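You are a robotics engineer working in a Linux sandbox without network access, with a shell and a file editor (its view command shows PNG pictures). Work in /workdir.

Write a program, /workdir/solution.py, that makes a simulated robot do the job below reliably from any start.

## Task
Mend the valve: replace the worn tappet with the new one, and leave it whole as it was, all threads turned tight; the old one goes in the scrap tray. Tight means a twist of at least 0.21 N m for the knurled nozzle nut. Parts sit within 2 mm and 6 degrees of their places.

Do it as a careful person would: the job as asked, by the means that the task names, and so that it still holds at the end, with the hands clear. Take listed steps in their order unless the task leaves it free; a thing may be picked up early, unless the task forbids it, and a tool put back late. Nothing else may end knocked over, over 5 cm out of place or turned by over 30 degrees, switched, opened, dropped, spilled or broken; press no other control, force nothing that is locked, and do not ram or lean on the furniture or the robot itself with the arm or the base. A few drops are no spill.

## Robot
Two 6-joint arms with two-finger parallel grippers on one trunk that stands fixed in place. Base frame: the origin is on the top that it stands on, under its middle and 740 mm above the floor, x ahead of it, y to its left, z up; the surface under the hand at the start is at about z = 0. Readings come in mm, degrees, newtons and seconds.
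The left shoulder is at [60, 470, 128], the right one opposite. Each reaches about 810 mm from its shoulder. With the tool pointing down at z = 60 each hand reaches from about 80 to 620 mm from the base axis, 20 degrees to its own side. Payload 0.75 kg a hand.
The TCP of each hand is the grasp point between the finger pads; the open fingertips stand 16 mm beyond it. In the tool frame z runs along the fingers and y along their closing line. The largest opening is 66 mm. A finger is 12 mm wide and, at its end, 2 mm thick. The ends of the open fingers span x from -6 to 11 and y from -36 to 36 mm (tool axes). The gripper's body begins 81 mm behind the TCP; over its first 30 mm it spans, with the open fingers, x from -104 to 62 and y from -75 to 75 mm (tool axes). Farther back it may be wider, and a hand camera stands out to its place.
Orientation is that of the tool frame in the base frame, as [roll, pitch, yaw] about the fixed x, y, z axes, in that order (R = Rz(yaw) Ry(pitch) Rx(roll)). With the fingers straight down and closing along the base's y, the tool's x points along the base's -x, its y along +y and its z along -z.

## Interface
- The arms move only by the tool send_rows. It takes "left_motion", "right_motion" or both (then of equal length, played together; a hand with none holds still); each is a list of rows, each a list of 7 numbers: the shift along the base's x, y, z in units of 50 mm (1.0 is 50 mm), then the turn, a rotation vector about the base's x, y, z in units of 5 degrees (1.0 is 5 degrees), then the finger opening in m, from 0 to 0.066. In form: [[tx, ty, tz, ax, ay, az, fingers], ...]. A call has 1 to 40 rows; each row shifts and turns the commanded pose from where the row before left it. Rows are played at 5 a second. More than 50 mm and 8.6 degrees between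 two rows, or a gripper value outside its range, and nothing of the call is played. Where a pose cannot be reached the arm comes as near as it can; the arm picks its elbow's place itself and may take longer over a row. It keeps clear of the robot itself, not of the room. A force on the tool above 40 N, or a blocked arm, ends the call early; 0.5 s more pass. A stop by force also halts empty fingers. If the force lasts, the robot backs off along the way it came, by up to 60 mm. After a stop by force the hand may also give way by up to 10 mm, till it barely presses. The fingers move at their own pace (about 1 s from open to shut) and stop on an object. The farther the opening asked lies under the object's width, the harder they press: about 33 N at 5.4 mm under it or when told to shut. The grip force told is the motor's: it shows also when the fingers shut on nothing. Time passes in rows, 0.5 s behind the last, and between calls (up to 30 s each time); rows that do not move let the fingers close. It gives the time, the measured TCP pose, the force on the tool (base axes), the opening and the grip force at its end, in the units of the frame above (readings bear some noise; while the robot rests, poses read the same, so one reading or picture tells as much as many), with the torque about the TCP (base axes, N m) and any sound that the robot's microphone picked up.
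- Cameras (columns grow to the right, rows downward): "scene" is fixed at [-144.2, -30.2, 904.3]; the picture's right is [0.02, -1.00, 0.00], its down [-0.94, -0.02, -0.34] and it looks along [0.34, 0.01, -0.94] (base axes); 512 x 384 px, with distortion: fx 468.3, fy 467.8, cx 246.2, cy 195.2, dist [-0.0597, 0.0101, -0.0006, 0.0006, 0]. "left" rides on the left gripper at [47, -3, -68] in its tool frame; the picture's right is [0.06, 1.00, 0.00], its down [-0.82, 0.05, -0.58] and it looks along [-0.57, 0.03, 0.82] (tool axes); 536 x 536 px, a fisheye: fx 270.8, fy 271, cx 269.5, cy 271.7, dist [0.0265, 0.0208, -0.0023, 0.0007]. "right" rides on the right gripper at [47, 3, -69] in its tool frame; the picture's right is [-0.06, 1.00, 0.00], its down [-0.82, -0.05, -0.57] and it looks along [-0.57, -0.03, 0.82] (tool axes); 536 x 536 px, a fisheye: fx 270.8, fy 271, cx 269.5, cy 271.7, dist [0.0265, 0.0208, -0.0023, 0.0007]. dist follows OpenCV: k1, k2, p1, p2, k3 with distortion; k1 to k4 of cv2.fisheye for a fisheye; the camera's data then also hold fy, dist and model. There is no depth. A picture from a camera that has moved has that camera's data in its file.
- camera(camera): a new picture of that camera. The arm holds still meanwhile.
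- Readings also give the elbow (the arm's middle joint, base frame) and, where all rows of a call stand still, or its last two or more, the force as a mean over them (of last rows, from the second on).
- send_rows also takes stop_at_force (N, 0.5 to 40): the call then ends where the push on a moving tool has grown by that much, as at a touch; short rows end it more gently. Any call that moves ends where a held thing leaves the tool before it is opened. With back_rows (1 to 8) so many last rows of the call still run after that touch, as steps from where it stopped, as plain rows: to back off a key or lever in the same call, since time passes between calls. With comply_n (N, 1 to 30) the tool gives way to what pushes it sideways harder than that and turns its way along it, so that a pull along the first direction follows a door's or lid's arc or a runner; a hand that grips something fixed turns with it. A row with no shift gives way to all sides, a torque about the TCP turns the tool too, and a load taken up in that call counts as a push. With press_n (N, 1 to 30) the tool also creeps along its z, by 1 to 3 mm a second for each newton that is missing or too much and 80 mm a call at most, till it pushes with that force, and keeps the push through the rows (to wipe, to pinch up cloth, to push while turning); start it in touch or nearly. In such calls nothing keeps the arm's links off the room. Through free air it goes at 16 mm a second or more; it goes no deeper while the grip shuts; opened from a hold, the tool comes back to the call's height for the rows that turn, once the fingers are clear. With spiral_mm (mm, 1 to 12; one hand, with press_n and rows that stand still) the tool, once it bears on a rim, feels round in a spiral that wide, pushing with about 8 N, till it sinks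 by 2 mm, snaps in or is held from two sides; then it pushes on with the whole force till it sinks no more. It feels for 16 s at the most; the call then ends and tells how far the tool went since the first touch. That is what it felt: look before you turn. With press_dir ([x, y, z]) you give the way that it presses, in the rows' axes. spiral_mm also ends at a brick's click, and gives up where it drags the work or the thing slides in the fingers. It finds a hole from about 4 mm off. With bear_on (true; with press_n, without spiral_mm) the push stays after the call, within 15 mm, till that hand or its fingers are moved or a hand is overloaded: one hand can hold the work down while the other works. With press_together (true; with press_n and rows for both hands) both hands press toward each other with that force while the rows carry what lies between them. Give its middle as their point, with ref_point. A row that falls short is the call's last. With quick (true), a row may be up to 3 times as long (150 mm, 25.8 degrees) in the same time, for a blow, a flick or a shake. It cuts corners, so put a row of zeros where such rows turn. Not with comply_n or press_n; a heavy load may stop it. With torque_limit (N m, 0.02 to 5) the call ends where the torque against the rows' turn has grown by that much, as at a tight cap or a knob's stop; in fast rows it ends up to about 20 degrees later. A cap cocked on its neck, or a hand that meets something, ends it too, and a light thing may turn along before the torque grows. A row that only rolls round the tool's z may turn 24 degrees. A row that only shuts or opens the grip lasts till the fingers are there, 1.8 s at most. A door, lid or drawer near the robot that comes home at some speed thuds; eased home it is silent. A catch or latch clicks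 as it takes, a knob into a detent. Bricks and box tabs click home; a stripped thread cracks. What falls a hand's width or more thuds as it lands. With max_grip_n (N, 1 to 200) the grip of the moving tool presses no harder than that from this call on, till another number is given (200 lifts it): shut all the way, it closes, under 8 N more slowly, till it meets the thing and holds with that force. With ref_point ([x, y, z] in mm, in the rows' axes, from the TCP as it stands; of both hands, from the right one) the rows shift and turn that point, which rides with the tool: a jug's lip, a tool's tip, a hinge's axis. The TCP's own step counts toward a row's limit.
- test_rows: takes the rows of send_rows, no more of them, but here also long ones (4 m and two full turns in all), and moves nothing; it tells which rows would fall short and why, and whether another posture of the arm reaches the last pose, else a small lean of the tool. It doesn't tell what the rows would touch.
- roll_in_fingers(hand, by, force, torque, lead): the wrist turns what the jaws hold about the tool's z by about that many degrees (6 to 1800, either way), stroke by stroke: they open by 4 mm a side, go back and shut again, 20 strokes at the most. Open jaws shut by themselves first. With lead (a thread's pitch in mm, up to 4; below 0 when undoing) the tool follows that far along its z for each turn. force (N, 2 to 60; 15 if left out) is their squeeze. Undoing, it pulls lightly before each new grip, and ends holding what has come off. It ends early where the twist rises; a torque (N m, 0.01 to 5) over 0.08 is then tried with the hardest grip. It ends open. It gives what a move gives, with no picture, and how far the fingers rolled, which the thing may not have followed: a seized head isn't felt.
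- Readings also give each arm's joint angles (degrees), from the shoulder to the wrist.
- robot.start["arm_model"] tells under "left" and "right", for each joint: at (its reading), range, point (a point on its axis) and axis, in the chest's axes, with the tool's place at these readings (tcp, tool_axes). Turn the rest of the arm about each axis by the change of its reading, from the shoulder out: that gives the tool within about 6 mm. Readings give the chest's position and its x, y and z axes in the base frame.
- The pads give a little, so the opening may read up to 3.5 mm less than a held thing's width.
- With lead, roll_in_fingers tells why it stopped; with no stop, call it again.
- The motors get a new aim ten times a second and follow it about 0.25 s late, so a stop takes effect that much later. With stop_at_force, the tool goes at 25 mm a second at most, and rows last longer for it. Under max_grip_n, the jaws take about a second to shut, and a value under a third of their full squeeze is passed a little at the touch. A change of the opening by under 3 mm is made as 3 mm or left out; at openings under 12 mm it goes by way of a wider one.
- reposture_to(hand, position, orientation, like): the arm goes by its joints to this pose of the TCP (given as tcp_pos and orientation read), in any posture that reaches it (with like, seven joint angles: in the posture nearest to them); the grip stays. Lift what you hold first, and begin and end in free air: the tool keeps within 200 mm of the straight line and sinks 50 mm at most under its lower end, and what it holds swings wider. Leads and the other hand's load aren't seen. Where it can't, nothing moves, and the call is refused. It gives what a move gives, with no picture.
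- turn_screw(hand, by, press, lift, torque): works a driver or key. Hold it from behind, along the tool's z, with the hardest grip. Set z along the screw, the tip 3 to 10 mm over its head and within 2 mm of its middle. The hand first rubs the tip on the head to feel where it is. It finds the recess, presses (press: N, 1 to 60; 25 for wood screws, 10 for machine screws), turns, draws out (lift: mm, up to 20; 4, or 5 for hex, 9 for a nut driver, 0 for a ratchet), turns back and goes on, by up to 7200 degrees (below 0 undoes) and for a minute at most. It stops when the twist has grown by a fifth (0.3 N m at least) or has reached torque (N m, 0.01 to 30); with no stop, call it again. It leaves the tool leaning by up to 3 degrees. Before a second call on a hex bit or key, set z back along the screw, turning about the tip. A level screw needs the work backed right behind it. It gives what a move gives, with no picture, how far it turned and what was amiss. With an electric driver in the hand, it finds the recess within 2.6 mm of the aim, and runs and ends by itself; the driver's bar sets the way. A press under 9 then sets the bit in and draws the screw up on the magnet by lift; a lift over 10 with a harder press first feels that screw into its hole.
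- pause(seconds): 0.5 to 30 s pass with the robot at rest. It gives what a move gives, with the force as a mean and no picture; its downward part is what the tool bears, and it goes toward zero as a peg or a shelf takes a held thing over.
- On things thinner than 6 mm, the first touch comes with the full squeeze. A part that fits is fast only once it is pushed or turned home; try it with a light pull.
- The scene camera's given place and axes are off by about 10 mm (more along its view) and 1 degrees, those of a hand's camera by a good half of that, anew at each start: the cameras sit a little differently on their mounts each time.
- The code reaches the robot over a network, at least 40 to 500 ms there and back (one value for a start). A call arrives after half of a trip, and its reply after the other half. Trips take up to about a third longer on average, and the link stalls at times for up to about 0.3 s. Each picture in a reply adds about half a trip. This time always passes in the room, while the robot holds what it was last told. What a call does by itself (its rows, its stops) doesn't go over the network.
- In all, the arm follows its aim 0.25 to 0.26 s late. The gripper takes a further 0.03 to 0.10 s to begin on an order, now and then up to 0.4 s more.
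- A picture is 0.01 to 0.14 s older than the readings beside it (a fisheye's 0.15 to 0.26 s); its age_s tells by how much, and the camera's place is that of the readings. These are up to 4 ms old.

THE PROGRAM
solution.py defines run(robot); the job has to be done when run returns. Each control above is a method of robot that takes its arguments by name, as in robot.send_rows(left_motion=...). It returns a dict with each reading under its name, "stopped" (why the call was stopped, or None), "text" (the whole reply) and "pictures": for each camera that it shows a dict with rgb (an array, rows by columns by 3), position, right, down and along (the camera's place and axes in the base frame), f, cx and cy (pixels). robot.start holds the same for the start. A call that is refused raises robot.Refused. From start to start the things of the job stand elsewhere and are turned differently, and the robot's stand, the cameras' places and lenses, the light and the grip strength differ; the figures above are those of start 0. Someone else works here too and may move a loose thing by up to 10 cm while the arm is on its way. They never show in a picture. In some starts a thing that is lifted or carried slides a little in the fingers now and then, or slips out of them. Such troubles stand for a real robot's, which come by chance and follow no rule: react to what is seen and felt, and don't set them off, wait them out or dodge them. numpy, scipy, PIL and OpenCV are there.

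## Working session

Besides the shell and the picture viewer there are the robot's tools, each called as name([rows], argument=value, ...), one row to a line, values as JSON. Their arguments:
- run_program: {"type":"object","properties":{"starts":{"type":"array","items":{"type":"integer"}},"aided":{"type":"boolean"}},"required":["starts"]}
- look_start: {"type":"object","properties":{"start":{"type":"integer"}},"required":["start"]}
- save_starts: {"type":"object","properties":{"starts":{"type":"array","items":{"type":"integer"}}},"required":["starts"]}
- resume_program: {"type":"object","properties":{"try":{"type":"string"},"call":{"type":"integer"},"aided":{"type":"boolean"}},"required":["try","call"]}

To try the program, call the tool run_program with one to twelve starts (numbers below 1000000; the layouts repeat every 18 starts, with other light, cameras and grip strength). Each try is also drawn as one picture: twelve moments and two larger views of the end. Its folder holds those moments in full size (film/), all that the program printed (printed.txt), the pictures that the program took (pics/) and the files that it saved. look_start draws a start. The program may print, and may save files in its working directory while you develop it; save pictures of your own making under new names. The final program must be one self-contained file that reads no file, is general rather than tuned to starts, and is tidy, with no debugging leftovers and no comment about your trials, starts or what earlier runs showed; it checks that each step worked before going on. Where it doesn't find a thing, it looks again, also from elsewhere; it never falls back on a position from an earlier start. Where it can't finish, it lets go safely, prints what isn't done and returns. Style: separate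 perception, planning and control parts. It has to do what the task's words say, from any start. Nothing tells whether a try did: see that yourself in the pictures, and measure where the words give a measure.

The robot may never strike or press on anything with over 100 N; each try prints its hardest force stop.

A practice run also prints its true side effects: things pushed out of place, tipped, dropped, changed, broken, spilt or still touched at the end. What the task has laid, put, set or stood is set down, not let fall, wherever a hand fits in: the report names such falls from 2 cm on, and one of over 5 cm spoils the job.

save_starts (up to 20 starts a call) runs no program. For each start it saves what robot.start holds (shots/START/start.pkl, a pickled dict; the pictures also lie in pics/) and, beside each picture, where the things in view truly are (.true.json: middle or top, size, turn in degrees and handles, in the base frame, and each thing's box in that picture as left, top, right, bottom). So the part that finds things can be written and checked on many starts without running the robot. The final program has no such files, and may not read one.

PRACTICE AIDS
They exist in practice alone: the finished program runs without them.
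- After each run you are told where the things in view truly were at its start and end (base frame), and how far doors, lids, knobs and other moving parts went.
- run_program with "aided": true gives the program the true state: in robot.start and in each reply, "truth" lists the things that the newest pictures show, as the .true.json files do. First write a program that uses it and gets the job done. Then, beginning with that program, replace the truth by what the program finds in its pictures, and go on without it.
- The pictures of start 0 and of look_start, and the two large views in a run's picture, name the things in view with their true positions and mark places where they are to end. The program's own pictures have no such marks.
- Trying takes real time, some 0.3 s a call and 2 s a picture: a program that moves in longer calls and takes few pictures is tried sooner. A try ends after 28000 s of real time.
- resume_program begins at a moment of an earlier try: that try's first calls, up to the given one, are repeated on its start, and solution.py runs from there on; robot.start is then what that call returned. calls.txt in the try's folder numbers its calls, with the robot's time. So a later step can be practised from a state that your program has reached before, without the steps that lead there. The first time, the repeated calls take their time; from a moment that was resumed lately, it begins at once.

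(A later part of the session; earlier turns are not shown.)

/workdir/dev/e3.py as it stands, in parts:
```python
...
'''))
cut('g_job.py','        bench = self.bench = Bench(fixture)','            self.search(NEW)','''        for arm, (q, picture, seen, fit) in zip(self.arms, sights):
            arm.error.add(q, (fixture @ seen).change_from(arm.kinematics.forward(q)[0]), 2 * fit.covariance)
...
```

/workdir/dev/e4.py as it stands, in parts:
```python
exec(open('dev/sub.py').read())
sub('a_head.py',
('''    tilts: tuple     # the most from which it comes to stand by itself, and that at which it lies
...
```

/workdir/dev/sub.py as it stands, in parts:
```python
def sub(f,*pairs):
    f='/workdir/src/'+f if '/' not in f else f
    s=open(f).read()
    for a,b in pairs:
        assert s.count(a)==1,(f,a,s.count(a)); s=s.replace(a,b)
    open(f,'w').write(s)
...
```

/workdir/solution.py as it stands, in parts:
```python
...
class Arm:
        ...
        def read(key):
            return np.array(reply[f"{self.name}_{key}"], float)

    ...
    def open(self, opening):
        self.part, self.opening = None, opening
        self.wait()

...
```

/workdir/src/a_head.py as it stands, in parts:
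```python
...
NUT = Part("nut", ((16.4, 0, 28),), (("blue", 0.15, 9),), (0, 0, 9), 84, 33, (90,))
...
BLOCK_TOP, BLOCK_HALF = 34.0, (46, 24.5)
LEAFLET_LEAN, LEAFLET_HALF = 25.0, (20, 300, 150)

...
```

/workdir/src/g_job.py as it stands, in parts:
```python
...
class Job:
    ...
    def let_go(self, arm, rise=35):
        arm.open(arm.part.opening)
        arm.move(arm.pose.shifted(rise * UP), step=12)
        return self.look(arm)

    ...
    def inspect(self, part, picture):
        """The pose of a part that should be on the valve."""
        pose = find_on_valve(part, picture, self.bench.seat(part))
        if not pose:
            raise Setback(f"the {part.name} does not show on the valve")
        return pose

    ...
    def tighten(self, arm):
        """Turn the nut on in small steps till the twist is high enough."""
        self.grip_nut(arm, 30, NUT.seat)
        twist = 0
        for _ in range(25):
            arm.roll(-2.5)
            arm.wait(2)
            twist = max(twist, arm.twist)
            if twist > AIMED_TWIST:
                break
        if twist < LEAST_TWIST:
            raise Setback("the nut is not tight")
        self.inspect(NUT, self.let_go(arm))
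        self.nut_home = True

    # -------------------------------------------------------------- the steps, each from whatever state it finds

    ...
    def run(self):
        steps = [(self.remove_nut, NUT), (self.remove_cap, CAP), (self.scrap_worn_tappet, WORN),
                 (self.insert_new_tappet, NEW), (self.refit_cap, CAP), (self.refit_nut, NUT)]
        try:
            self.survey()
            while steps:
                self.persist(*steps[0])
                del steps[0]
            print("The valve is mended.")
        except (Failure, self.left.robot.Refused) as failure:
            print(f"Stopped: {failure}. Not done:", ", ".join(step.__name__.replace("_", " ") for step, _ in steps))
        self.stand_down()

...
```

run_program(starts=[77,78,79,80,81,82,83,84,85,86,87,88])

```text
start 77: the program ran to its end; ended at 507 s after 353 calls; force stops 0; side effects: none; picture: runs/041_start77/film.png
truly, at the start (base frame, mm): new tappet middle [128.0, 156.0, 24.0], turned 8.0 degrees; brass nozzle cap middle [145.0, 40.0, 109.0], turned -90.0 degrees; knurled nozzle nut middle [145.0, 40.0, 98.0], turned -90.0 degrees; scrap tray top [135.0, -210.0, 4.0], turned -90.0 degrees; leaflet middle [349.0, -9.0, 133.0], turned -96.0 degrees; tappet block middle [135.0, 240.0, 17.0], turned -90.0 degrees; scrap tray middle [135.0, -210.0, 11.0], turned -90.0 degrees; seal kit carton middle [395.0, 500.0, 43.0], turned -94.0 degrees
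truly, at the end (base frame, mm): brass nozzle cap middle [145.0, 40.0, 109.0], turned -93.0 degrees; knurled nozzle nut middle [145.0, 40.0, 98.0], turned 0.0 degrees; worn tappet middle [136.0, -209.0, 11.0], turned -63.0 degrees; scrap tray top [135.0, -210.0, 4.0], turned -90.0 degrees; tappet block middle [135.0, 240.0, 17.0], turned -90.0 degrees; scrap tray middle [135.0, -210.0, 11.0], turned -90.0 degrees; seal kit carton middle [395.0, 500.0, 43.0], turned -94.0 degrees; leaflet middle [349.0, -9.0, 133.0], turned -96.0 degrees
The valve is mended.

start 78: the program ran to its end; ended at 532 s after 347 calls; force stops 0; side effects: none; picture: runs/041_start78/film.png
truly, at the start (base frame, mm): new tappet middle [37.0, -91.0, 24.0], turned -66.0 degrees; brass nozzle cap middle [95.0, 40.0, 109.0], turned -90.0 degrees; knurled nozzle nut middle [95.0, 40.0, 98.0], turned -90.0 degrees; scrap tray top [85.0, -210.0, 4.0], turned -90.0 degrees; leaflet middle [290.0, 13.0, 133.0], turned -89.0 degrees; scrap tray middle [85.0, -210.0, 11.0], turned -90.0 degrees; tappet block middle [85.0, 240.0, 17.0], turned -90.0 degrees
truly, at the end (base frame, mm): brass nozzle cap middle [95.0, 40.0, 109.0], turned -46.0 degrees; knurled nozzle nut middle [95.0, 40.0, 98.0], turned -54.0 degrees; worn tappet middle [83.0, -194.0, 11.0], turned 86.0 degrees; scrap tray top [85.0, -210.0, 4.0], turned -90.0 degrees; tappet block middle [85.0, 240.0, 17.0], turned -90.0 degrees; scrap tray middle [85.0, -210.0, 11.0], turned -90.0 degrees; seal kit carton middle [345.0, 500.0, 43.0], turned -94.0 degrees; leaflet middle [290.0, 13.0, 133.0], turned -89.0 degrees
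The valve is mended.

start 79: the program ran to its end; ended at 555 s after 346 calls; force stops 0; side effects: none; picture: runs/041_start79/film.png
truly, at the start (base frame, mm): new tappet middle [76.0, 243.0, 24.0], turned -32.0 degrees; brass nozzle cap middle [145.0, 40.0, 109.0], turned -90.0 degrees; knurled nozzle nut middle [145.0, 40.0, 98.0], turned -90.0 degrees; scrap tray top [135.0, -210.0, 4.0], turned -90.0 degrees; leaflet middle [313.0, -16.0, 133.0], turned -90.0 degrees; tappet block middle [135.0, 240.0, 17.0], turned -90.0 degrees; scrap tray middle [135.0, -210.0, 11.0], turned -90.0 degrees; seal kit carton middle [395.0, 500.0, 43.0], turned -94.0 degrees
truly, at the end (base frame, mm): brass nozzle cap middle [146.0, 40.0, 109.0], turned 180.0 degrees; knurled nozzle nut middle [145.0, 40.0, 98.0], turned 114.0 degrees; worn tappet middle [131.0, -208.0, 11.0], turned -62.0 degrees; scrap tray top [135.0, -210.0, 4.0], turned -90.0 degrees; tappet block middle [135.0, 240.0, 17.0], turned -90.0 degrees; scrap tray middle [135.0, -210.0, 11.0], turned -90.0 degrees; leaflet middle [313.0, -16.0, 133.0], turned -90.0 degrees; seal kit carton middle [395.0, 500.0, 43.0], turned -94.0 degrees
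The valve is mended.

start 80: the program ran to its end; ended at 486 s after 346 calls; force stops 0; side effects: none; picture: runs/041_start80/film.png
truly, at the start (base frame, mm): new tappet middle [161.0, 164.0, 24.0], turned 111.0 degrees; brass nozzle cap middle [145.0, 40.0, 109.0], turned -90.0 degrees; knurled nozzle nut middle [145.0, 40.0, 98.0], turned -90.0 degrees; scrap tray top [135.0, -210.0, 4.0], turned -90.0 degrees; leaflet middle [332.0, 75.0, 133.0], turned -97.0 degrees; tappet block middle [135.0, 240.0, 17.0], turned -90.0 degrees; scrap tray middle [135.0, -210.0, 11.0], turned -90.0 degrees; seal kit carton middle [395.0, 500.0, 43.0], turned -94.0 degrees
truly, at the end (base frame, mm): brass nozzle cap middle [145.0, 40.0, 109.0], turned -91.0 degrees; knurled nozzle nut middle [145.0, 40.0, 98.0], turned -56.0 degrees; worn tappet middle [139.0, -207.0, 11.0], turned -61.0 degrees; scrap tray top [135.0, -210.0, 4.0], turned -90.0 degrees; tappet block middle [135.0, 240.0, 17.0], turned -90.0 degrees; scrap tray middle [135.0, -210.0, 11.0], turned -90.0 degrees; leaflet middle [332.0, 75.0, 133.0], turned -97.0 degrees; seal kit carton middle [395.0, 500.0, 43.0], turned -94.0 degrees
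The valve is mended.

start 81: the program ran to its end; ended at 579 s after 363 calls; force stops 0; side effects: none; picture: runs/041_start81/film.png
truly, at the start (base frame, mm): new tappet middle [82.0, 127.0, 24.0], turned 107.0 degrees; brass nozzle cap middle [145.0, 40.0, 109.0], turned -90.0 degrees; knurled nozzle nut middle [145.0, 40.0, 98.0], turned -90.0 degrees; scrap tray top [135.0, -210.0, 4.0], turned -90.0 degrees; leaflet middle [329.0, 97.0, 133.0], turned -96.0 degrees; tappet block middle [135.0, 240.0, 17.0], turned -90.0 degrees; scrap tray middle [135.0, -210.0, 11.0], turned -90.0 degrees; seal kit carton middle [395.0, 500.0, 43.0], turned -94.0 degrees
truly, at the end (base frame, mm): brass nozzle cap middle [146.0, 40.0, 109.0], turned -100.0 degrees; knurled nozzle nut middle [145.0, 40.0, 98.0], turned 116.0 degrees; worn tappet middle [130.0, -211.0, 11.0], turned -59.0 degrees; scrap tray top [135.0, -210.0, 4.0], turned -90.0 degrees; tappet block middle [135.0, 240.0, 17.0], turned -90.0 degrees; scrap tray middle [135.0, -210.0, 11.0], turned -90.0 degrees; leaflet middle [329.0, 97.0, 133.0], turned -96.0 degrees; seal kit carton middle [395.0, 500.0, 43.0], turned -94.0 degrees
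The valve is mended.

start 82: the program ran to its end; ended at 644 s after 339 calls; force stops 0; side effects: none; picture: runs/041_start82/film.png
truly, at the start (base frame, mm): new tappet middle [198.0, 72.0, 24.0], turned 40.0 degrees; brass nozzle cap middle [145.0, 40.0, 109.0], turned -90.0 degrees; knurled nozzle nut middle [145.0, 40.0, 98.0], turned -90.0 degrees; scrap tray top [135.0, -210.0, 4.0], turned -90.0 degrees; leaflet middle [347.0, 4.0, 133.0], turned -85.0 degrees; tappet block middle [135.0, 240.0, 17.0], turned -90.0 degrees; scrap tray middle [135.0, -210.0, 11.0], turned -90.0 degrees; seal kit carton middle [395.0, 500.0, 43.0], turned -94.0 degrees
truly, at the end (base frame, mm): brass nozzle cap middle [145.0, 40.0, 109.0], turned -91.0 degrees; knurled nozzle nut middle [145.0, 40.0, 98.0], turned 106.0 degrees; worn tappet middle [136.0, -203.0, 11.0], turned -64.0 degrees; scrap tray top [135.0, -210.0, 4.0], turned -90.0 degrees; tappet block middle [135.0, 240.0, 17.0], turned -90.0 degrees; scrap tray middle [135.0, -210.0, 11.0], turned -90.0 degrees; seal kit carton middle [395.0, 500.0, 43.0], turned -94.0 degrees; leaflet middle [347.0, 4.0, 133.0], turned -85.0 degrees
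The valve is mended.

start 83: the program ran to its end; ended at 558 s after 340 calls; force stops 0; side effects: none; picture: runs/041_start83/film.png
truly, at the start (base frame, mm): new tappet middle [142.0, 155.0, 24.0], turned -91.0 degrees; brass nozzle cap middle [145.0, 40.0, 109.0], turned -90.0 degrees; knurled nozzle nut middle [145.0, 40.0, 98.0], turned -90.0 degrees; scrap tray top [135.0, -210.0, 4.0], turned -90.0 degrees; leaflet middle [367.0, 48.0, 133.0], turned -91.0 degrees; tappet block middle [135.0, 240.0, 17.0], turned -90.0 degrees; scrap tray middle [135.0, -210.0, 11.0], turned -90.0 degrees; seal kit carton middle [395.0, 500.0, 43.0], turned -94.0 degrees
truly, at the end (base frame, mm): brass nozzle cap middle [145.0, 41.0, 109.0], turned -84.0 degrees; knurled nozzle nut middle [145.0, 40.0, 98.0], turned -56.0 degrees; worn tappet middle [147.0, -198.0, 11.0], turned 64.0 degrees; scrap tray top [135.0, -210.0, 4.0], turned -90.0 degrees; tappet block middle [135.0, 240.0, 17.0], turned -90.0 degrees; scrap tray middle [135.0, -210.0, 11.0], turned -90.0 degrees; leaflet middle [367.0, 48.0, 133.0], turned -91.0 degrees; seal kit carton middle [395.0, 500.0, 43.0], turned -94.0 degrees
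The valve is mended.

start 84: the program ran to its end; ended at 515 s after 321 calls; force stops 0; side effects: none; picture: runs/041_start84/film.png
truly, at the start (base frame, mm): new tappet middle [209.0, 184.0, 24.0], turned -16.0 degrees; brass nozzle cap middle [145.0, 40.0, 109.0], turned -90.0 degrees; knurled nozzle nut middle [145.0, 40.0, 98.0], turned -90.0 degrees; scrap tray top [135.0, -210.0, 4.0], turned -90.0 degrees; leaflet middle [349.0, 124.0, 133.0], turned -86.0 degrees; tappet block middle [135.0, 240.0, 17.0], turned -90.0 degrees; scrap tray middle [135.0, -210.0, 11.0], turned -90.0 degrees; seal kit carton middle [395.0, 500.0, 43.0], turned -94.0 degrees
truly, at the end (base frame, mm): brass nozzle cap middle [145.0, 41.0, 109.0], turned -89.0 degrees; knurled nozzle nut middle [145.0, 40.0, 98.0], turned 112.0 degrees; worn tappet middle [135.0, -207.0, 11.0], turned -91.0 degrees; scrap tray top [135.0, -210.0, 4.0], turned -90.0 degrees; tappet block middle [135.0, 240.0, 17.0], turned -90.0 degrees; scrap tray middle [135.0, -210.0, 11.0], turned -90.0 degrees; leaflet middle [349.0, 124.0, 133.0], turned -86.0 degrees; seal kit carton middle [395.0, 500.0, 43.0], turned -94.0 degrees
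The valve is mended.

start 85: the program ran to its end; ended at 492 s after 312 calls; force stops 0; side effects: none; picture: runs/041_start85/film.png
truly, at the start (base frame, mm): new tappet middle [30.0, 261.0, 24.0], turned -55.0 degrees; brass nozzle cap middle [145.0, 40.0, 109.0], turned -90.0 degrees; knurled nozzle nut middle [145.0, 40.0, 98.0], turned -90.0 degrees; scrap tray top [135.0, -210.0, 4.0], turned -90.0 degrees; leaflet middle [350.0, -38.0, 133.0], turned -85.0 degrees; tappet block middle [135.0, 240.0, 17.0], turned -90.0 degrees; scrap tray middle [135.0, -210.0, 11.0], turned -90.0 degrees; seal kit carton middle [395.0, 500.0, 43.0], turned -94.0 degrees
truly, at the end (base frame, mm): brass nozzle cap middle [145.0, 40.0, 109.0], turned -89.0 degrees; knurled nozzle nut middle [145.0, 40.0, 98.0], turned 123.0 degrees; worn tappet middle [134.0, -204.0, 11.0], turned -88.0 degrees; scrap tray top [135.0, -210.0, 4.0], turned -90.0 degrees; tappet block middle [135.0, 240.0, 17.0], turned -90.0 degrees; scrap tray middle [135.0, -210.0, 11.0], turned -90.0 degrees; leaflet middle [350.0, -38.0, 133.0], turned -85.0 degrees; seal kit carton middle [395.0, 500.0, 43.0], turned -94.0 degrees
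The valve is mended.

start 86: the program ran to its end; ended at 472 s after 336 calls; force stops 0; side effects: none; picture: runs/041_start86/film.png
truly, at the start (base frame, mm): new tappet middle [170.0, 167.0, 24.0], turned -105.0 degrees; brass nozzle cap middle [145.0, 40.0, 109.0], turned -90.0 degrees; knurled nozzle nut middle [145.0, 40.0, 98.0], turned -90.0 degrees; scrap tray top [135.0, -210.0, 4.0], turned -90.0 degrees; leaflet middle [348.0, 40.0, 133.0], turned -86.0 degrees; tappet block middle [135.0, 240.0, 17.0], turned -90.0 degrees; seal kit carton middle [395.0, 500.0, 43.0], turned -94.0 degrees; scrap tray middle [135.0, -210.0, 11.0], turned -90.0 degrees
truly, at the end (base frame, mm): brass nozzle cap middle [146.0, 41.0, 109.0], turned -90.0 degrees; knurled nozzle nut middle [145.0, 40.0, 98.0], turned -61.0 degrees; worn tappet middle [143.0, -217.0, 11.0], turned 163.0 degrees; scrap tray top [135.0, -210.0, 4.0], turned -90.0 degrees; tappet block middle [135.0, 240.0, 17.0], turned -90.0 degrees; scrap tray middle [135.0, -210.0, 11.0], turned -90.0 degrees; leaflet middle [348.0, 40.0, 133.0], turned -86.0 degrees; seal kit carton middle [395.0, 500.0, 43.0], turned -94.0 degrees
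The valve is mended.

start 87: the program ran to its end; ended at 545 s after 345 calls; force stops 0; side effects: none; picture: runs/041_start87/film.png
truly, at the start (base frame, mm): new tappet middle [196.0, 209.0, 24.0], turned -74.0 degrees; brass nozzle cap middle [145.0, 40.0, 109.0], turned -90.0 degrees; knurled nozzle nut middle [145.0, 40.0, 98.0], turned -90.0 degrees; scrap tray top [135.0, -210.0, 4.0], turned -90.0 degrees; leaflet middle [372.0, 93.0, 133.0], turned -91.0 degrees; tappet block middle [135.0, 240.0, 17.0], turned -90.0 degrees; scrap tray middle [135.0, -210.0, 11.0], turned -90.0 degrees; seal kit carton middle [395.0, 500.0, 43.0], turned -94.0 degrees
truly, at the end (base frame, mm): brass nozzle cap middle [145.0, 40.0, 109.0], turned -91.0 degrees; knurled nozzle nut middle [145.0, 40.0, 98.0], turned 116.0 degrees; worn tappet middle [139.0, -207.0, 11.0], turned -61.0 degrees; scrap tray top [135.0, -210.0, 4.0], turned -90.0 degrees; tappet block middle [135.0, 240.0, 17.0], turned -90.0 degrees; scrap tray middle [135.0, -210.0, 11.0], turned -90.0 degrees; leaflet middle [372.0, 93.0, 133.0], turned -91.0 degrees; seal kit carton middle [395.0, 500.0, 43.0], turned -94.0 degrees
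The valve is mended.

start 88: the program ran to its end; ended at 464 s after 333 calls; force stops 0; side effects: none; picture: runs/041_start88/film.png
truly, at the start (base frame, mm): new tappet middle [208.0, -26.0, 24.0], turned -168.0 degrees; brass nozzle cap middle [145.0, 40.0, 109.0], turned -90.0 degrees; knurled nozzle nut middle [145.0, 40.0, 98.0], turned -90.0 degrees; scrap tray top [135.0, -210.0, 4.0], turned -90.0 degrees; leaflet middle [347.0, -32.0, 133.0], turned -95.0 degrees; scrap tray middle [135.0, -210.0, 11.0], turned -90.0 degrees; tappet block middle [135.0, 240.0, 17.0], turned -90.0 degrees
truly, at the end (base frame, mm): brass nozzle cap middle [145.0, 40.0, 109.0], turned -86.0 degrees; knurled nozzle nut middle [145.0, 40.0, 98.0], turned -49.0 degrees; worn tappet middle [133.0, -199.0, 11.0], turned -60.0 degrees; scrap tray top [135.0, -210.0, 4.0], turned -90.0 degrees; tappet block middle [135.0, 240.0, 17.0], turned -90.0 degrees; scrap tray middle [135.0, -210.0, 11.0], turned -90.0 degrees; leaflet middle [347.0, -32.0, 133.0], turned -95.0 degrees; seal kit carton middle [395.0, 500.0, 43.0], turned -94.0 degrees
The valve is mended.
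```

View /workdir/runs/041_start77/film.png

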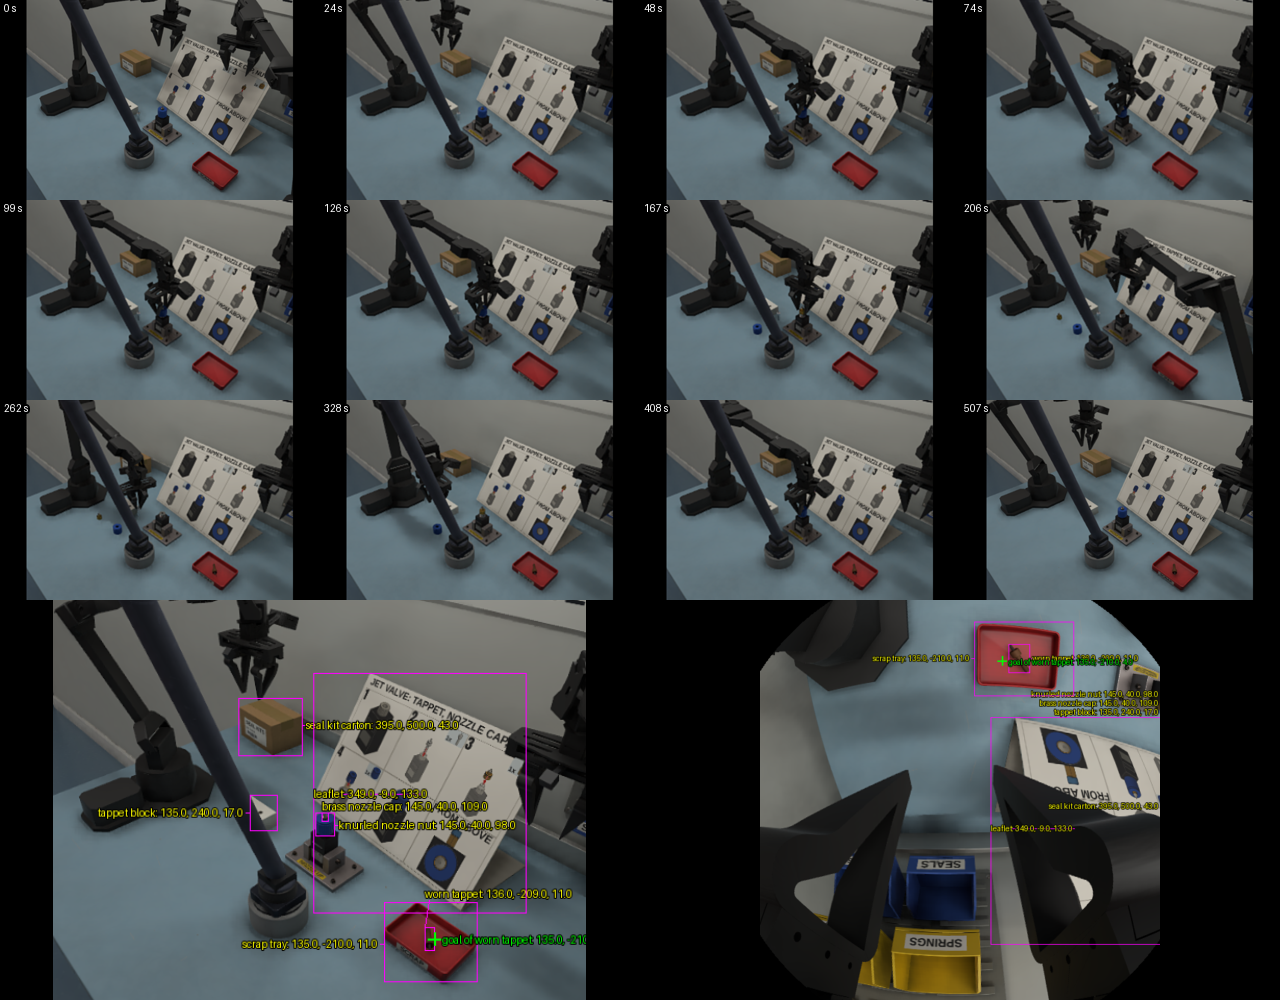

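```bash
cd /workdir && for r in runs/03[3789]* runs/040*; do awk '/ tighten /{f=1} f&&/ roll /{t=$0} f&&/let_go/{print t; exit}' $r/log.txt | grep -oE " T[-0-9.]+" ; done | tr -d 'T\n'; echo; awk '/ tighten /{f=1} f&&/ (roll|grasp) /{print} f&&/let_go/{exit}' runs/039_start12/log.txt | sed -E 's/ lag.*az/ az/; s/\|.*yaw/ yaw/' | cut -c1-110
```

```text
 0.48 0.52 0.54 0.52 0.4 0.51 0.45 0.5 0.5 0.41 0.39 0.43 0.48 0.45 0.46 0.52 0.45 0.47 0.52 0.41 0.49 0.43 0.45 0.57 0.48
312  467.6    roll 0 l F[-0.3, -1.6, 1.7] T-0.02 gap 42.9 az30
315  470.3    grasp True l F[-0.5, -1.8, -2.5] T0.01 gap 31.7 az30  yaw 122.0 [ 0.5 -0.  22.7]
316  471.1    roll -2 l F[-0.4, 0.0, -2.8] T0.29 gap 31.7 az29  yaw 122.0
318  472.9    roll -2 l F[-0.1, -4.5, 0.5] T0.2 gap 31.7 az26  yaw 122.0
320  474.6    roll -2 l F[-0.7, 0.4, -3.0] T0.19 gap 31.5 az24  yaw 122.0
322  476.4    roll -2 l F[0.6, -5.1, -1.9] T0.19 gap 31.2 az21  yaw 122.0
324  478.1    roll -2 l F[0.9, -4.0, -0.2] T0.2 gap 30.9 az19  yaw 122.0
326  479.8    roll -2 l F[-0.3, -1.4, -2.1] T0.41 gap 30.9 az18  yaw 122.0
```

```bash
cd /workdir && python3 - <<'E'
exec(open('dev/sub.py').read())
sub('a_head.py',("LEAFLET_LEAN, LEAFLET_HALF = 25.0, (20, 300, 150)","LEAFLET_LEAN, LEAFLET_HALF = 25.0, (20, 450, 150)  # taken as a wall across the bench"))
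sub('g_job.py',("""        self.inspect(NUT, self.let_go(arm))
        self.nut_home = True
""","""        self.inspect(NUT, self.let_go(arm))
        self.nut_home = True
        print(f"The nut is tight: the wrist read {twist:.2f} N m.")
"""),("except (Failure, self.left.robot.Refused) as failure:","except (Failure, self.left.robot.Refused, np.linalg.LinAlgError) as failure:"))
E
sh dev/mk.sh; awk 'length>120' solution.py; grep -nE "open\(['\"]|pickle|truth|import |print\(" solution.py | cut -c1-140; grep -nE "#|\"\"\"" solution.py | grep -iE "trial|earlier|start [0-9]|run [0-9]|debug|practice|TODO"; cp solution.py dev/solution_042.py
```

```text
1864 solution.py
7:import itertools
8:from contextlib import suppress
9:from dataclasses import dataclass
11:import cv2
12:import numpy as np
13:from scipy.linalg import block_diag
14:from scipy.ndimage import map_coordinates, maximum_filter
15:from scipy.optimize import least_squares
16:from scipy.spatial.transform import Rotation
1764:        print(f"The nut is tight: the wrist read {twist:.2f} N m.")
1835:                print(f"Setback: {setback}.")
1846:            print("The valve is mended.")
1848:            print(f"Stopped: {failure}. Not done:", ", ".join(step.__name__.replace("_", " ") for step, _ in steps))
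```

run_program(starts=[89,90,91,92,93,94,95,96,97,98,99,100])

```text
start 89: the program ran to its end; ended at 608 s after 368 calls; force stops 0; side effects: none; picture: runs/042_start89/film.png
truly, at the start (base frame, mm): new tappet middle [163.0, -117.0, 24.0], turned -141.0 degrees; brass nozzle cap middle [145.0, 40.0, 109.0], turned -90.0 degrees; knurled nozzle nut middle [145.0, 40.0, 98.0], turned -90.0 degrees; scrap tray top [135.0, -210.0, 4.0], turned -90.0 degrees; leaflet middle [350.0, 125.0, 133.0], turned -92.0 degrees; scrap tray middle [135.0, -210.0, 11.0], turned -90.0 degrees; tappet block middle [135.0, 240.0, 17.0], turned -90.0 degrees
truly, at the end (base frame, mm): brass nozzle cap middle [145.0, 40.0, 109.0], turned -88.0 degrees; knurled nozzle nut middle [145.0, 40.0, 98.0], turned -56.0 degrees; worn tappet middle [140.0, -213.0, 11.0], turned -93.0 degrees; scrap tray top [135.0, -210.0, 4.0], turned -90.0 degrees; tappet block middle [135.0, 240.0, 17.0], turned -90.0 degrees; scrap tray middle [135.0, -210.0, 11.0], turned -90.0 degrees; leaflet middle [350.0, 125.0, 133.0], turned -92.0 degrees; seal kit carton middle [395.0, 500.0, 43.0], turned -94.0 degrees
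Setback: the new tappet has left the fingers.
The nut is tight: the wrist read 0.50 N m.
The valve is mended.

start 90: the program ran to its end; ended at 477 s after 324 calls; force stops 0; side effects: none; picture: runs/042_start90/film.png
truly, at the start (base frame, mm): new tappet middle [193.0, 190.0, 24.0], turned 178.0 degrees; brass nozzle cap middle [145.0, 40.0, 109.0], turned -90.0 degrees; knurled nozzle nut middle [145.0, 40.0, 98.0], turned -90.0 degrees; scrap tray top [135.0, -210.0, 4.0], turned -90.0 degrees; leaflet middle [368.0, -22.0, 133.0], turned -87.0 degrees; scrap tray middle [135.0, -210.0, 11.0], turned -90.0 degrees; tappet block middle [135.0, 240.0, 17.0], turned -90.0 degrees; seal kit carton middle [395.0, 500.0, 43.0], turned -94.0 degrees
truly, at the end (base frame, mm): brass nozzle cap middle [145.0, 39.0, 109.0], turned -81.0 degrees; knurled nozzle nut middle [145.0, 40.0, 98.0], turned -62.0 degrees; worn tappet middle [132.0, -213.0, 11.0], turned -92.0 degrees; scrap tray top [135.0, -210.0, 4.0], turned -90.0 degrees; tappet block middle [135.0, 240.0, 17.0], turned -90.0 degrees; scrap tray middle [135.0, -210.0, 11.0], turned -90.0 degrees; seal kit carton middle [395.0, 500.0, 43.0], turned -94.0 degrees; leaflet middle [368.0, -22.0, 133.0], turned -87.0 degrees
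The nut is tight: the wrist read 0.46 N m.
The valve is mended.

start 91: the program ran to its end; ended at 500 s after 313 calls; force stops 0; side effects: valve nut is still touched; picture: runs/042_start91/film.png
truly, at the start (base frame, mm): new tappet middle [78.0, 139.0, 24.0], turned 78.0 degrees; brass nozzle cap middle [95.0, 40.0, 109.0], turned -90.0 degrees; knurled nozzle nut middle [95.0, 40.0, 98.0], turned -90.0 degrees; scrap tray top [85.0, -210.0, 4.0], turned -90.0 degrees; leaflet middle [302.0, 70.0, 133.0], turned -90.0 degrees; tappet block middle [85.0, 240.0, 17.0], turned -90.0 degrees; scrap tray middle [85.0, -210.0, 11.0], turned -90.0 degrees; seal kit carton middle [345.0, 500.0, 43.0], turned -94.0 degrees
truly, at the end (base frame, mm): brass nozzle cap middle [96.0, 40.0, 109.0], turned -86.0 degrees; knurled nozzle nut middle [199.0, 302.0, 248.0], turned 83.0 degrees; worn tappet middle [81.0, -210.0, 11.0], turned -62.0 degrees; scrap tray top [85.0, -210.0, 4.0], turned -90.0 degrees; tappet block middle [85.0, 240.0, 17.0], turned -90.0 degrees; scrap tray middle [85.0, -210.0, 11.0], turned -90.0 degrees; leaflet middle [302.0, 70.0, 133.0], turned -90.0 degrees; seal kit carton middle [345.0, 500.0, 43.0], turned -94.0 degrees
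Setback: the nut has left the fingers.
Stopped: there is no free place for the nut. Not done: refit nut

start 92: the program ran to its end; ended at 476 s after 344 calls; force stops 0; side effects: none; picture: runs/042_start92/film.png
truly, at the start (base frame, mm): new tappet middle [174.0, -71.0, 24.0], turned 136.0 degrees; brass nozzle cap middle [145.0, 40.0, 109.0], turned -90.0 degrees; knurled nozzle nut middle [145.0, 40.0, 98.0], turned -90.0 degrees; scrap tray top [135.0, -210.0, 4.0], turned -90.0 degrees; leaflet middle [358.0, 95.0, 133.0], turned -85.0 degrees; scrap tray middle [135.0, -210.0, 11.0], turned -90.0 degrees; tappet block middle [135.0, 240.0, 17.0], turned -90.0 degrees
truly, at the end (base frame, mm): brass nozzle cap middle [145.0, 40.0, 109.0], turned -89.0 degrees; knurled nozzle nut middle [145.0, 40.0, 98.0], turned -53.0 degrees; worn tappet middle [125.0, -171.0, 11.0], turned -103.0 degrees; scrap tray top [135.0, -210.0, 4.0], turned -90.0 degrees; tappet block middle [135.0, 240.0, 17.0], turned -90.0 degrees; scrap tray middle [135.0, -210.0, 11.0], turned -90.0 degrees; leaflet middle [358.0, 95.0, 133.0], turned -85.0 degrees; seal kit carton middle [395.0, 500.0, 43.0], turned -94.0 degrees
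The nut is tight: the wrist read 0.44 N m.
The valve is mended.

start 93: the program ran to its end; ended at 530 s after 327 calls; force stops 0; side effects: none; picture: runs/042_start93/film.png
truly, at the start (base frame, mm): new tappet middle [191.0, 129.0, 24.0], turned 151.0 degrees; brass nozzle cap middle [145.0, 40.0, 109.0], turned -90.0 degrees; knurled nozzle nut middle [145.0, 40.0, 98.0], turned -90.0 degrees; scrap tray top [135.0, -210.0, 4.0], turned -90.0 degrees; leaflet middle [366.0, -30.0, 133.0], turned -90.0 degrees; tappet block middle [135.0, 240.0, 17.0], turned -90.0 degrees; scrap tray middle [135.0, -210.0, 11.0], turned -90.0 degrees; seal kit carton middle [395.0, 500.0, 43.0], turned -94.0 degrees
truly, at the end (base frame, mm): brass nozzle cap middle [145.0, 41.0, 109.0], turned -85.0 degrees; knurled nozzle nut middle [145.0, 40.0, 98.0], turned -53.0 degrees; worn tappet middle [139.0, -211.0, 11.0], turned -92.0 degrees; scrap tray top [135.0, -210.0, 4.0], turned -90.0 degrees; tappet block middle [135.0, 240.0, 17.0], turned -90.0 degrees; scrap tray middle [135.0, -210.0, 11.0], turned -90.0 degrees; seal kit carton middle [395.0, 500.0, 43.0], turned -94.0 degrees; leaflet middle [366.0, -30.0, 133.0], turned -90.0 degrees
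The nut is tight: the wrist read 0.41 N m.
The valve is mended.

start 94: the program ran to its end; ended at 523 s after 331 calls; force stops 0; side effects: none; picture: runs/042_start94/film.png
truly, at the start (base frame, mm): new tappet middle [22.0, 172.0, 24.0], turned 94.0 degrees; brass nozzle cap middle [145.0, 40.0, 109.0], turned -90.0 degrees; knurled nozzle nut middle [145.0, 40.0, 98.0], turned -90.0 degrees; scrap tray top [135.0, -210.0, 4.0], turned -90.0 degrees; leaflet middle [322.0, 5.0, 133.0], turned -92.0 degrees; tappet block middle [135.0, 240.0, 17.0], turned -90.0 degrees; scrap tray middle [135.0, -210.0, 11.0], turned -90.0 degrees; seal kit carton middle [395.0, 500.0, 43.0], turned -94.0 degrees
truly, at the end (base frame, mm): brass nozzle cap middle [145.0, 40.0, 109.0], turned -93.0 degrees; knurled nozzle nut middle [145.0, 40.0, 98.0], turned 102.0 degrees; worn tappet middle [145.0, -215.0, 11.0], turned 136.0 degrees; scrap tray top [135.0, -210.0, 4.0], turned -90.0 degrees; tappet block middle [135.0, 240.0, 17.0], turned -90.0 degrees; scrap tray middle [135.0, -210.0, 11.0], turned -90.0 degrees; seal kit carton middle [395.0, 500.0, 43.0], turned -94.0 degrees; leaflet middle [322.0, 5.0, 133.0], turned -92.0 degrees
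The nut is tight: the wrist read 0.42 N m.
The valve is mended.

start 95: the program ran to its end; ended at 487 s after 341 calls; force stops 0; side effects: none; picture: runs/042_start95/film.png
truly, at the start (base frame, mm): new tappet middle [128.0, 157.0, 24.0], turned 8.0 degrees; brass nozzle cap middle [145.0, 40.0, 109.0], turned -90.0 degrees; knurled nozzle nut middle [145.0, 40.0, 98.0], turned -90.0 degrees; scrap tray top [135.0, -210.0, 4.0], turned -90.0 degrees; leaflet middle [349.0, -9.0, 133.0], turned -96.0 degrees; tappet block middle [135.0, 240.0, 17.0], turned -90.0 degrees; scrap tray middle [135.0, -210.0, 11.0], turned -90.0 degrees; seal kit carton middle [395.0, 500.0, 43.0], turned -94.0 degrees
truly, at the end (base frame, mm): brass nozzle cap middle [145.0, 40.0, 109.0], turned -90.0 degrees; knurled nozzle nut middle [145.0, 40.0, 98.0], turned -55.0 degrees; worn tappet middle [132.0, -198.0, 11.0], turned -57.0 degrees; scrap tray top [135.0, -210.0, 4.0], turned -90.0 degrees; tappet block middle [135.0, 240.0, 17.0], turned -90.0 degrees; scrap tray middle [135.0, -210.0, 11.0], turned -90.0 degrees; seal kit carton middle [395.0, 500.0, 43.0], turned -94.0 degrees; leaflet middle [349.0, -9.0, 133.0], turned -96.0 degrees
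The nut is tight: the wrist read 0.48 N m.
The valve is mended.

start 96: the program ran to its end; ended at 567 s after 458 calls; force stops 0; side effects: none; picture: runs/042_start96/film.png
truly, at the start (base frame, mm): new tappet middle [37.0, -91.0, 24.0], turned -66.0 degrees; brass nozzle cap middle [95.0, 40.0, 109.0], turned -90.0 degrees; knurled nozzle nut middle [95.0, 40.0, 98.0], turned -90.0 degrees; scrap tray top [85.0, -210.0, 4.0], turned -90.0 degrees; leaflet middle [290.0, 13.0, 133.0], turned -89.0 degrees; scrap tray middle [85.0, -210.0, 11.0], turned -90.0 degrees; tappet block middle [85.0, 240.0, 17.0], turned -90.0 degrees
truly, at the end (base frame, mm): brass nozzle cap middle [95.0, 41.0, 109.0], turned -45.0 degrees; knurled nozzle nut middle [95.0, 40.0, 98.0], turned -51.0 degrees; worn tappet middle [79.0, -193.0, 11.0], turned 96.0 degrees; scrap tray top [85.0, -210.0, 4.0], turned -90.0 degrees; tappet block middle [85.0, 240.0, 17.0], turned -90.0 degrees; scrap tray middle [85.0, -210.0, 11.0], turned -90.0 degrees; seal kit carton middle [345.0, 500.0, 43.0], turned -94.0 degrees; leaflet middle [290.0, 13.0, 133.0], turned -89.0 degrees
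Setback: the new tappet does not go on.
The nut is tight: the wrist read 0.54 N m.
The valve is mended.

start 97: the program ran to its end; ended at 571 s after 350 calls; force stops 0; side effects: none; picture: runs/042_start97/film.png
truly, at the start (base frame, mm): new tappet middle [76.0, 243.0, 24.0], turned -32.0 degrees; brass nozzle cap middle [145.0, 40.0, 109.0], turned -90.0 degrees; knurled nozzle nut middle [145.0, 40.0, 98.0], turned -90.0 degrees; scrap tray top [135.0, -210.0, 4.0], turned -90.0 degrees; leaflet middle [313.0, -16.0, 133.0], turned -90.0 degrees; tappet block middle [135.0, 240.0, 17.0], turned -90.0 degrees; scrap tray middle [135.0, -210.0, 11.0], turned -90.0 degrees; seal kit carton middle [395.0, 500.0, 43.0], turned -94.0 degrees
truly, at the end (base frame, mm): brass nozzle cap middle [145.0, 40.0, 109.0], turned -91.0 degrees; knurled nozzle nut middle [145.0, 40.0, 98.0], turned 92.0 degrees; worn tappet middle [134.0, -197.0, 11.0], turned -49.0 degrees; scrap tray top [135.0, -210.0, 4.0], turned -90.0 degrees; tappet block middle [135.0, 240.0, 17.0], turned -90.0 degrees; scrap tray middle [135.0, -210.0, 11.0], turned -90.0 degrees; leaflet middle [313.0, -16.0, 133.0], turned -90.0 degrees; seal kit carton middle [395.0, 500.0, 43.0], turned -94.0 degrees
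The nut is tight: the wrist read 0.41 N m.
The valve is mended.

start 98: the program ran to its end; ended at 595 s after 344 calls; force stops 1, the hardest at 48 N; side effects: none; picture: runs/042_start98/film.png
truly, at the start (base frame, mm): new tappet middle [161.0, 164.0, 24.0], turned 111.0 degrees; brass nozzle cap middle [145.0, 40.0, 109.0], turned -90.0 degrees; knurled nozzle nut middle [145.0, 40.0, 98.0], turned -90.0 degrees; scrap tray top [135.0, -210.0, 4.0], turned -90.0 degrees; leaflet middle [332.0, 75.0, 133.0], turned -97.0 degrees; tappet block middle [135.0, 240.0, 17.0], turned -90.0 degrees; scrap tray middle [135.0, -210.0, 11.0], turned -90.0 degrees; seal kit carton middle [395.0, 500.0, 43.0], turned -94.0 degrees
truly, at the end (base frame, mm): brass nozzle cap middle [145.0, 40.0, 109.0], turned -89.0 degrees; knurled nozzle nut middle [145.0, 40.0, 98.0], turned -56.0 degrees; worn tappet middle [139.0, -203.0, 11.0], turned -62.0 degrees; scrap tray top [135.0, -210.0, 4.0], turned -90.0 degrees; tappet block middle [135.0, 240.0, 17.0], turned -90.0 degrees; scrap tray middle [135.0, -210.0, 11.0], turned -90.0 degrees; leaflet middle [332.0, 75.0, 133.0], turned -97.0 degrees; seal kit carton middle [395.0, 500.0, 43.0], turned -94.0 degrees
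The nut is tight: the wrist read 0.44 N m.
The valve is mended.

start 99: the program ran to its end; ended at 500 s after 349 calls; force stops 0; side effects: none; picture: runs/042_start99/film.png
truly, at the start (base frame, mm): new tappet middle [82.0, 127.0, 24.0], turned 107.0 degrees; brass nozzle cap middle [145.0, 40.0, 109.0], turned -90.0 degrees; knurled nozzle nut middle [145.0, 40.0, 98.0], turned -90.0 degrees; scrap tray top [135.0, -210.0, 4.0], turned -90.0 degrees; leaflet middle [329.0, 97.0, 133.0], turned -96.0 degrees; tappet block middle [135.0, 240.0, 17.0], turned -90.0 degrees; scrap tray middle [135.0, -210.0, 11.0], turned -90.0 degrees; seal kit carton middle [395.0, 500.0, 43.0], turned -94.0 degrees
truly, at the end (base frame, mm): brass nozzle cap middle [145.0, 41.0, 109.0], turned -93.0 degrees; knurled nozzle nut middle [145.0, 40.0, 98.0], turned -64.0 degrees; worn tappet middle [134.0, -216.0, 11.0], turned -164.0 degrees; scrap tray top [135.0, -210.0, 4.0], turned -90.0 degrees; tappet block middle [135.0, 240.0, 17.0], turned -90.0 degrees; scrap tray middle [135.0, -210.0, 11.0], turned -90.0 degrees; leaflet middle [329.0, 97.0, 133.0], turned -96.0 degrees; seal kit carton middle [395.0, 500.0, 43.0], turned -94.0 degrees
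The nut is tight: the wrist read 0.47 N m.
The valve is mended.

start 100: the program ran to its end; ended at 481 s after 333 calls; force stops 0; side effects: none; picture: runs/042_start100/film.png
truly, at the start (base frame, mm): new tappet middle [198.0, 72.0, 24.0], turned 40.0 degrees; brass nozzle cap middle [145.0, 40.0, 109.0], turned -90.0 degrees; knurled nozzle nut middle [145.0, 40.0, 98.0], turned -90.0 degrees; scrap tray top [135.0, -210.0, 4.0], turned -90.0 degrees; leaflet middle [347.0, 4.0, 133.0], turned -85.0 degrees; scrap tray middle [135.0, -210.0, 11.0], turned -90.0 degrees; tappet block middle [135.0, 240.0, 17.0], turned -90.0 degrees; seal kit carton middle [395.0, 500.0, 43.0], turned -94.0 degrees
truly, at the end (base frame, mm): brass nozzle cap middle [145.0, 39.0, 109.0], turned -89.0 degrees; knurled nozzle nut middle [145.0, 40.0, 98.0], turned -64.0 degrees; worn tappet middle [136.0, -200.0, 11.0], turned -55.0 degrees; scrap tray top [135.0, -210.0, 4.0], turned -90.0 degrees; tappet block middle [135.0, 240.0, 17.0], turned -90.0 degrees; scrap tray middle [135.0, -210.0, 11.0], turned -90.0 degrees; seal kit carton middle [395.0, 500.0, 43.0], turned -94.0 degrees; leaflet middle [347.0, 4.0, 133.0], turned -85.0 degrees
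The nut is tight: the wrist read 0.42 N m.
The valve is mended.
```

```bash
cd /workdir && ls runs | tail -30 && cat runs/042_start91/printed.txt && cat runs/042_start91/calls.txt | head -150
```

```text
039_start4
040_start0
040_start19
040_start23
040_start24
040_start4
041_start77
041_start78
041_start79
041_start80
041_start81
041_start82
041_start83
041_start84
041_start85
041_start86
041_start87
041_start88
042_start100
042_start89
042_start90
042_start91
042_start92
042_start93
042_start94
042_start95
042_start96
042_start97
042_start98
042_start99
Setback: the nut has left the fingers.
Stopped: there is no free place for the nut. Not done: refit nut
1 2.6 s send_rows
2 3.6 s reposture_to
3 7.0 s send_rows
4 7.9 s reposture_to
5 10.3 s send_rows
6 11.8 s send_rows
7 11.9 s camera
8 13.6 s send_rows
9 13.8 s camera
10 17.2 s send_rows
11 19.5 s send_rows
12 21.0 s send_rows
13 21.2 s camera
14 22.9 s send_rows
15 23.1 s camera
16 26.4 s send_rows
17 32.8 s send_rows
18 33.0 s camera
19 37.9 s send_rows
20 38.1 s camera
21 39.5 s send_rows
22 43.1 s send_rows
23 43.3 s camera
24 45.1 s send_rows
25 46.1 s send_rows
26 47.0 s send_rows
27 47.9 s send_rows
28 49.2 s send_rows
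29 52.7 s send_rows
30 53.9 s send_rows
31 56.2 s send_rows
32 57.5 s send_rows
33 61.0 s send_rows
34 62.1 s send_rows
35 64.5 s send_rows
36 65.4 s send_rows
37 66.7 s send_rows
38 70.3 s send_rows
39 71.9 s send_rows
40 74.4 s send_rows
41 75.3 s send_rows
42 76.2 s send_rows
43 77.5 s send_rows
44 81.2 s send_rows
45 82.7 s send_rows
46 85.0 s send_rows
47 85.9 s send_rows
48 86.9 s send_rows
49 88.2 s send_rows
50 91.7 s send_rows
51 93.3 s send_rows
52 95.7 s send_rows
53 96.6 s send_rows
54 97.5 s send_rows
55 98.4 s send_rows
56 99.5 s send_rows
57 100.8 s send_rows
58 104.2 s send_rows
59 105.4 s send_rows
60 107.7 s send_rows
61 108.7 s send_rows
62 110.0 s send_rows
63 113.5 s send_rows
64 115.0 s send_rows
65 117.4 s send_rows
66 118.7 s send_rows
67 122.2 s send_rows
68 123.8 s send_rows
69 126.2 s send_rows
70 127.1 s send_rows
71 128.0 s send_rows
72 129.3 s send_rows
73 132.9 s send_rows
74 133.9 s send_rows
75 134.8 s send_rows
76 135.7 s send_rows
77 136.6 s send_rows
78 137.6 s send_rows
79 138.6 s send_rows
80 139.6 s send_rows
81 140.5 s send_rows
82 141.4 s send_rows
83 142.3 s send_rows
84 143.2 s send_rows
85 144.1 s send_rows
86 145.0 s send_rows
87 145.2 s camera
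88 145.8 s test_rows
89 150.3 s send_rows
90 150.5 s camera
91 153.8 s send_rows
92 154.0 s camera
93 155.9 s send_rows
94 156.8 s send_rows
95 157.7 s send_rows
96 158.6 s send_rows
97 159.6 s send_rows
98 160.5 s send_rows
99 162.4 s send_rows
100 164.4 s send_rows
101 164.6 s camera
102 171.8 s send_rows
103 179.4 s send_rows
104 179.6 s camera
105 181.1 s send_rows
106 182.8 s send_rows
107 183.0 s camera
108 184.9 s send_rows
109 186.2 s send_rows
110 187.1 s send_rows
111 188.0 s send_rows
112 189.2 s send_rows
113 190.1 s send_rows
114 191.0 s send_rows
115 191.9 s send_rows
116 192.1 s camera
117 192.8 s test_rows
118 196.5 s send_rows
119 196.7 s camera
120 200.1 s send_rows
121 200.3 s camera
122 202.2 s send_rows
123 203.1 s send_rows
124 204.0 s send_rows
125 205.0 s send_rows
126 205.9 s send_rows
127 207.0 s send_rows
128 208.9 s send_rows
129 209.1 s camera
130 213.6 s send_rows
131 213.8 s camera
132 215.1 s send_rows
133 216.8 s send_rows
134 217.0 s camera
135 219.0 s send_rows
136 220.5 s send_rows
137 221.4 s send_rows
138 222.3 s send_rows
139 223.3 s send_rows
140 224.2 s send_rows
141 225.1 s send_rows
142 226.1 s send_rows
143 227.0 s send_rows
144 227.9 s send_rows
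145 228.2 s camera
146 234.5 s send_rows
147 234.7 s camera
148 235.1 s test_rows
149 239.5 s send_rows
150 239.7 s camera
```

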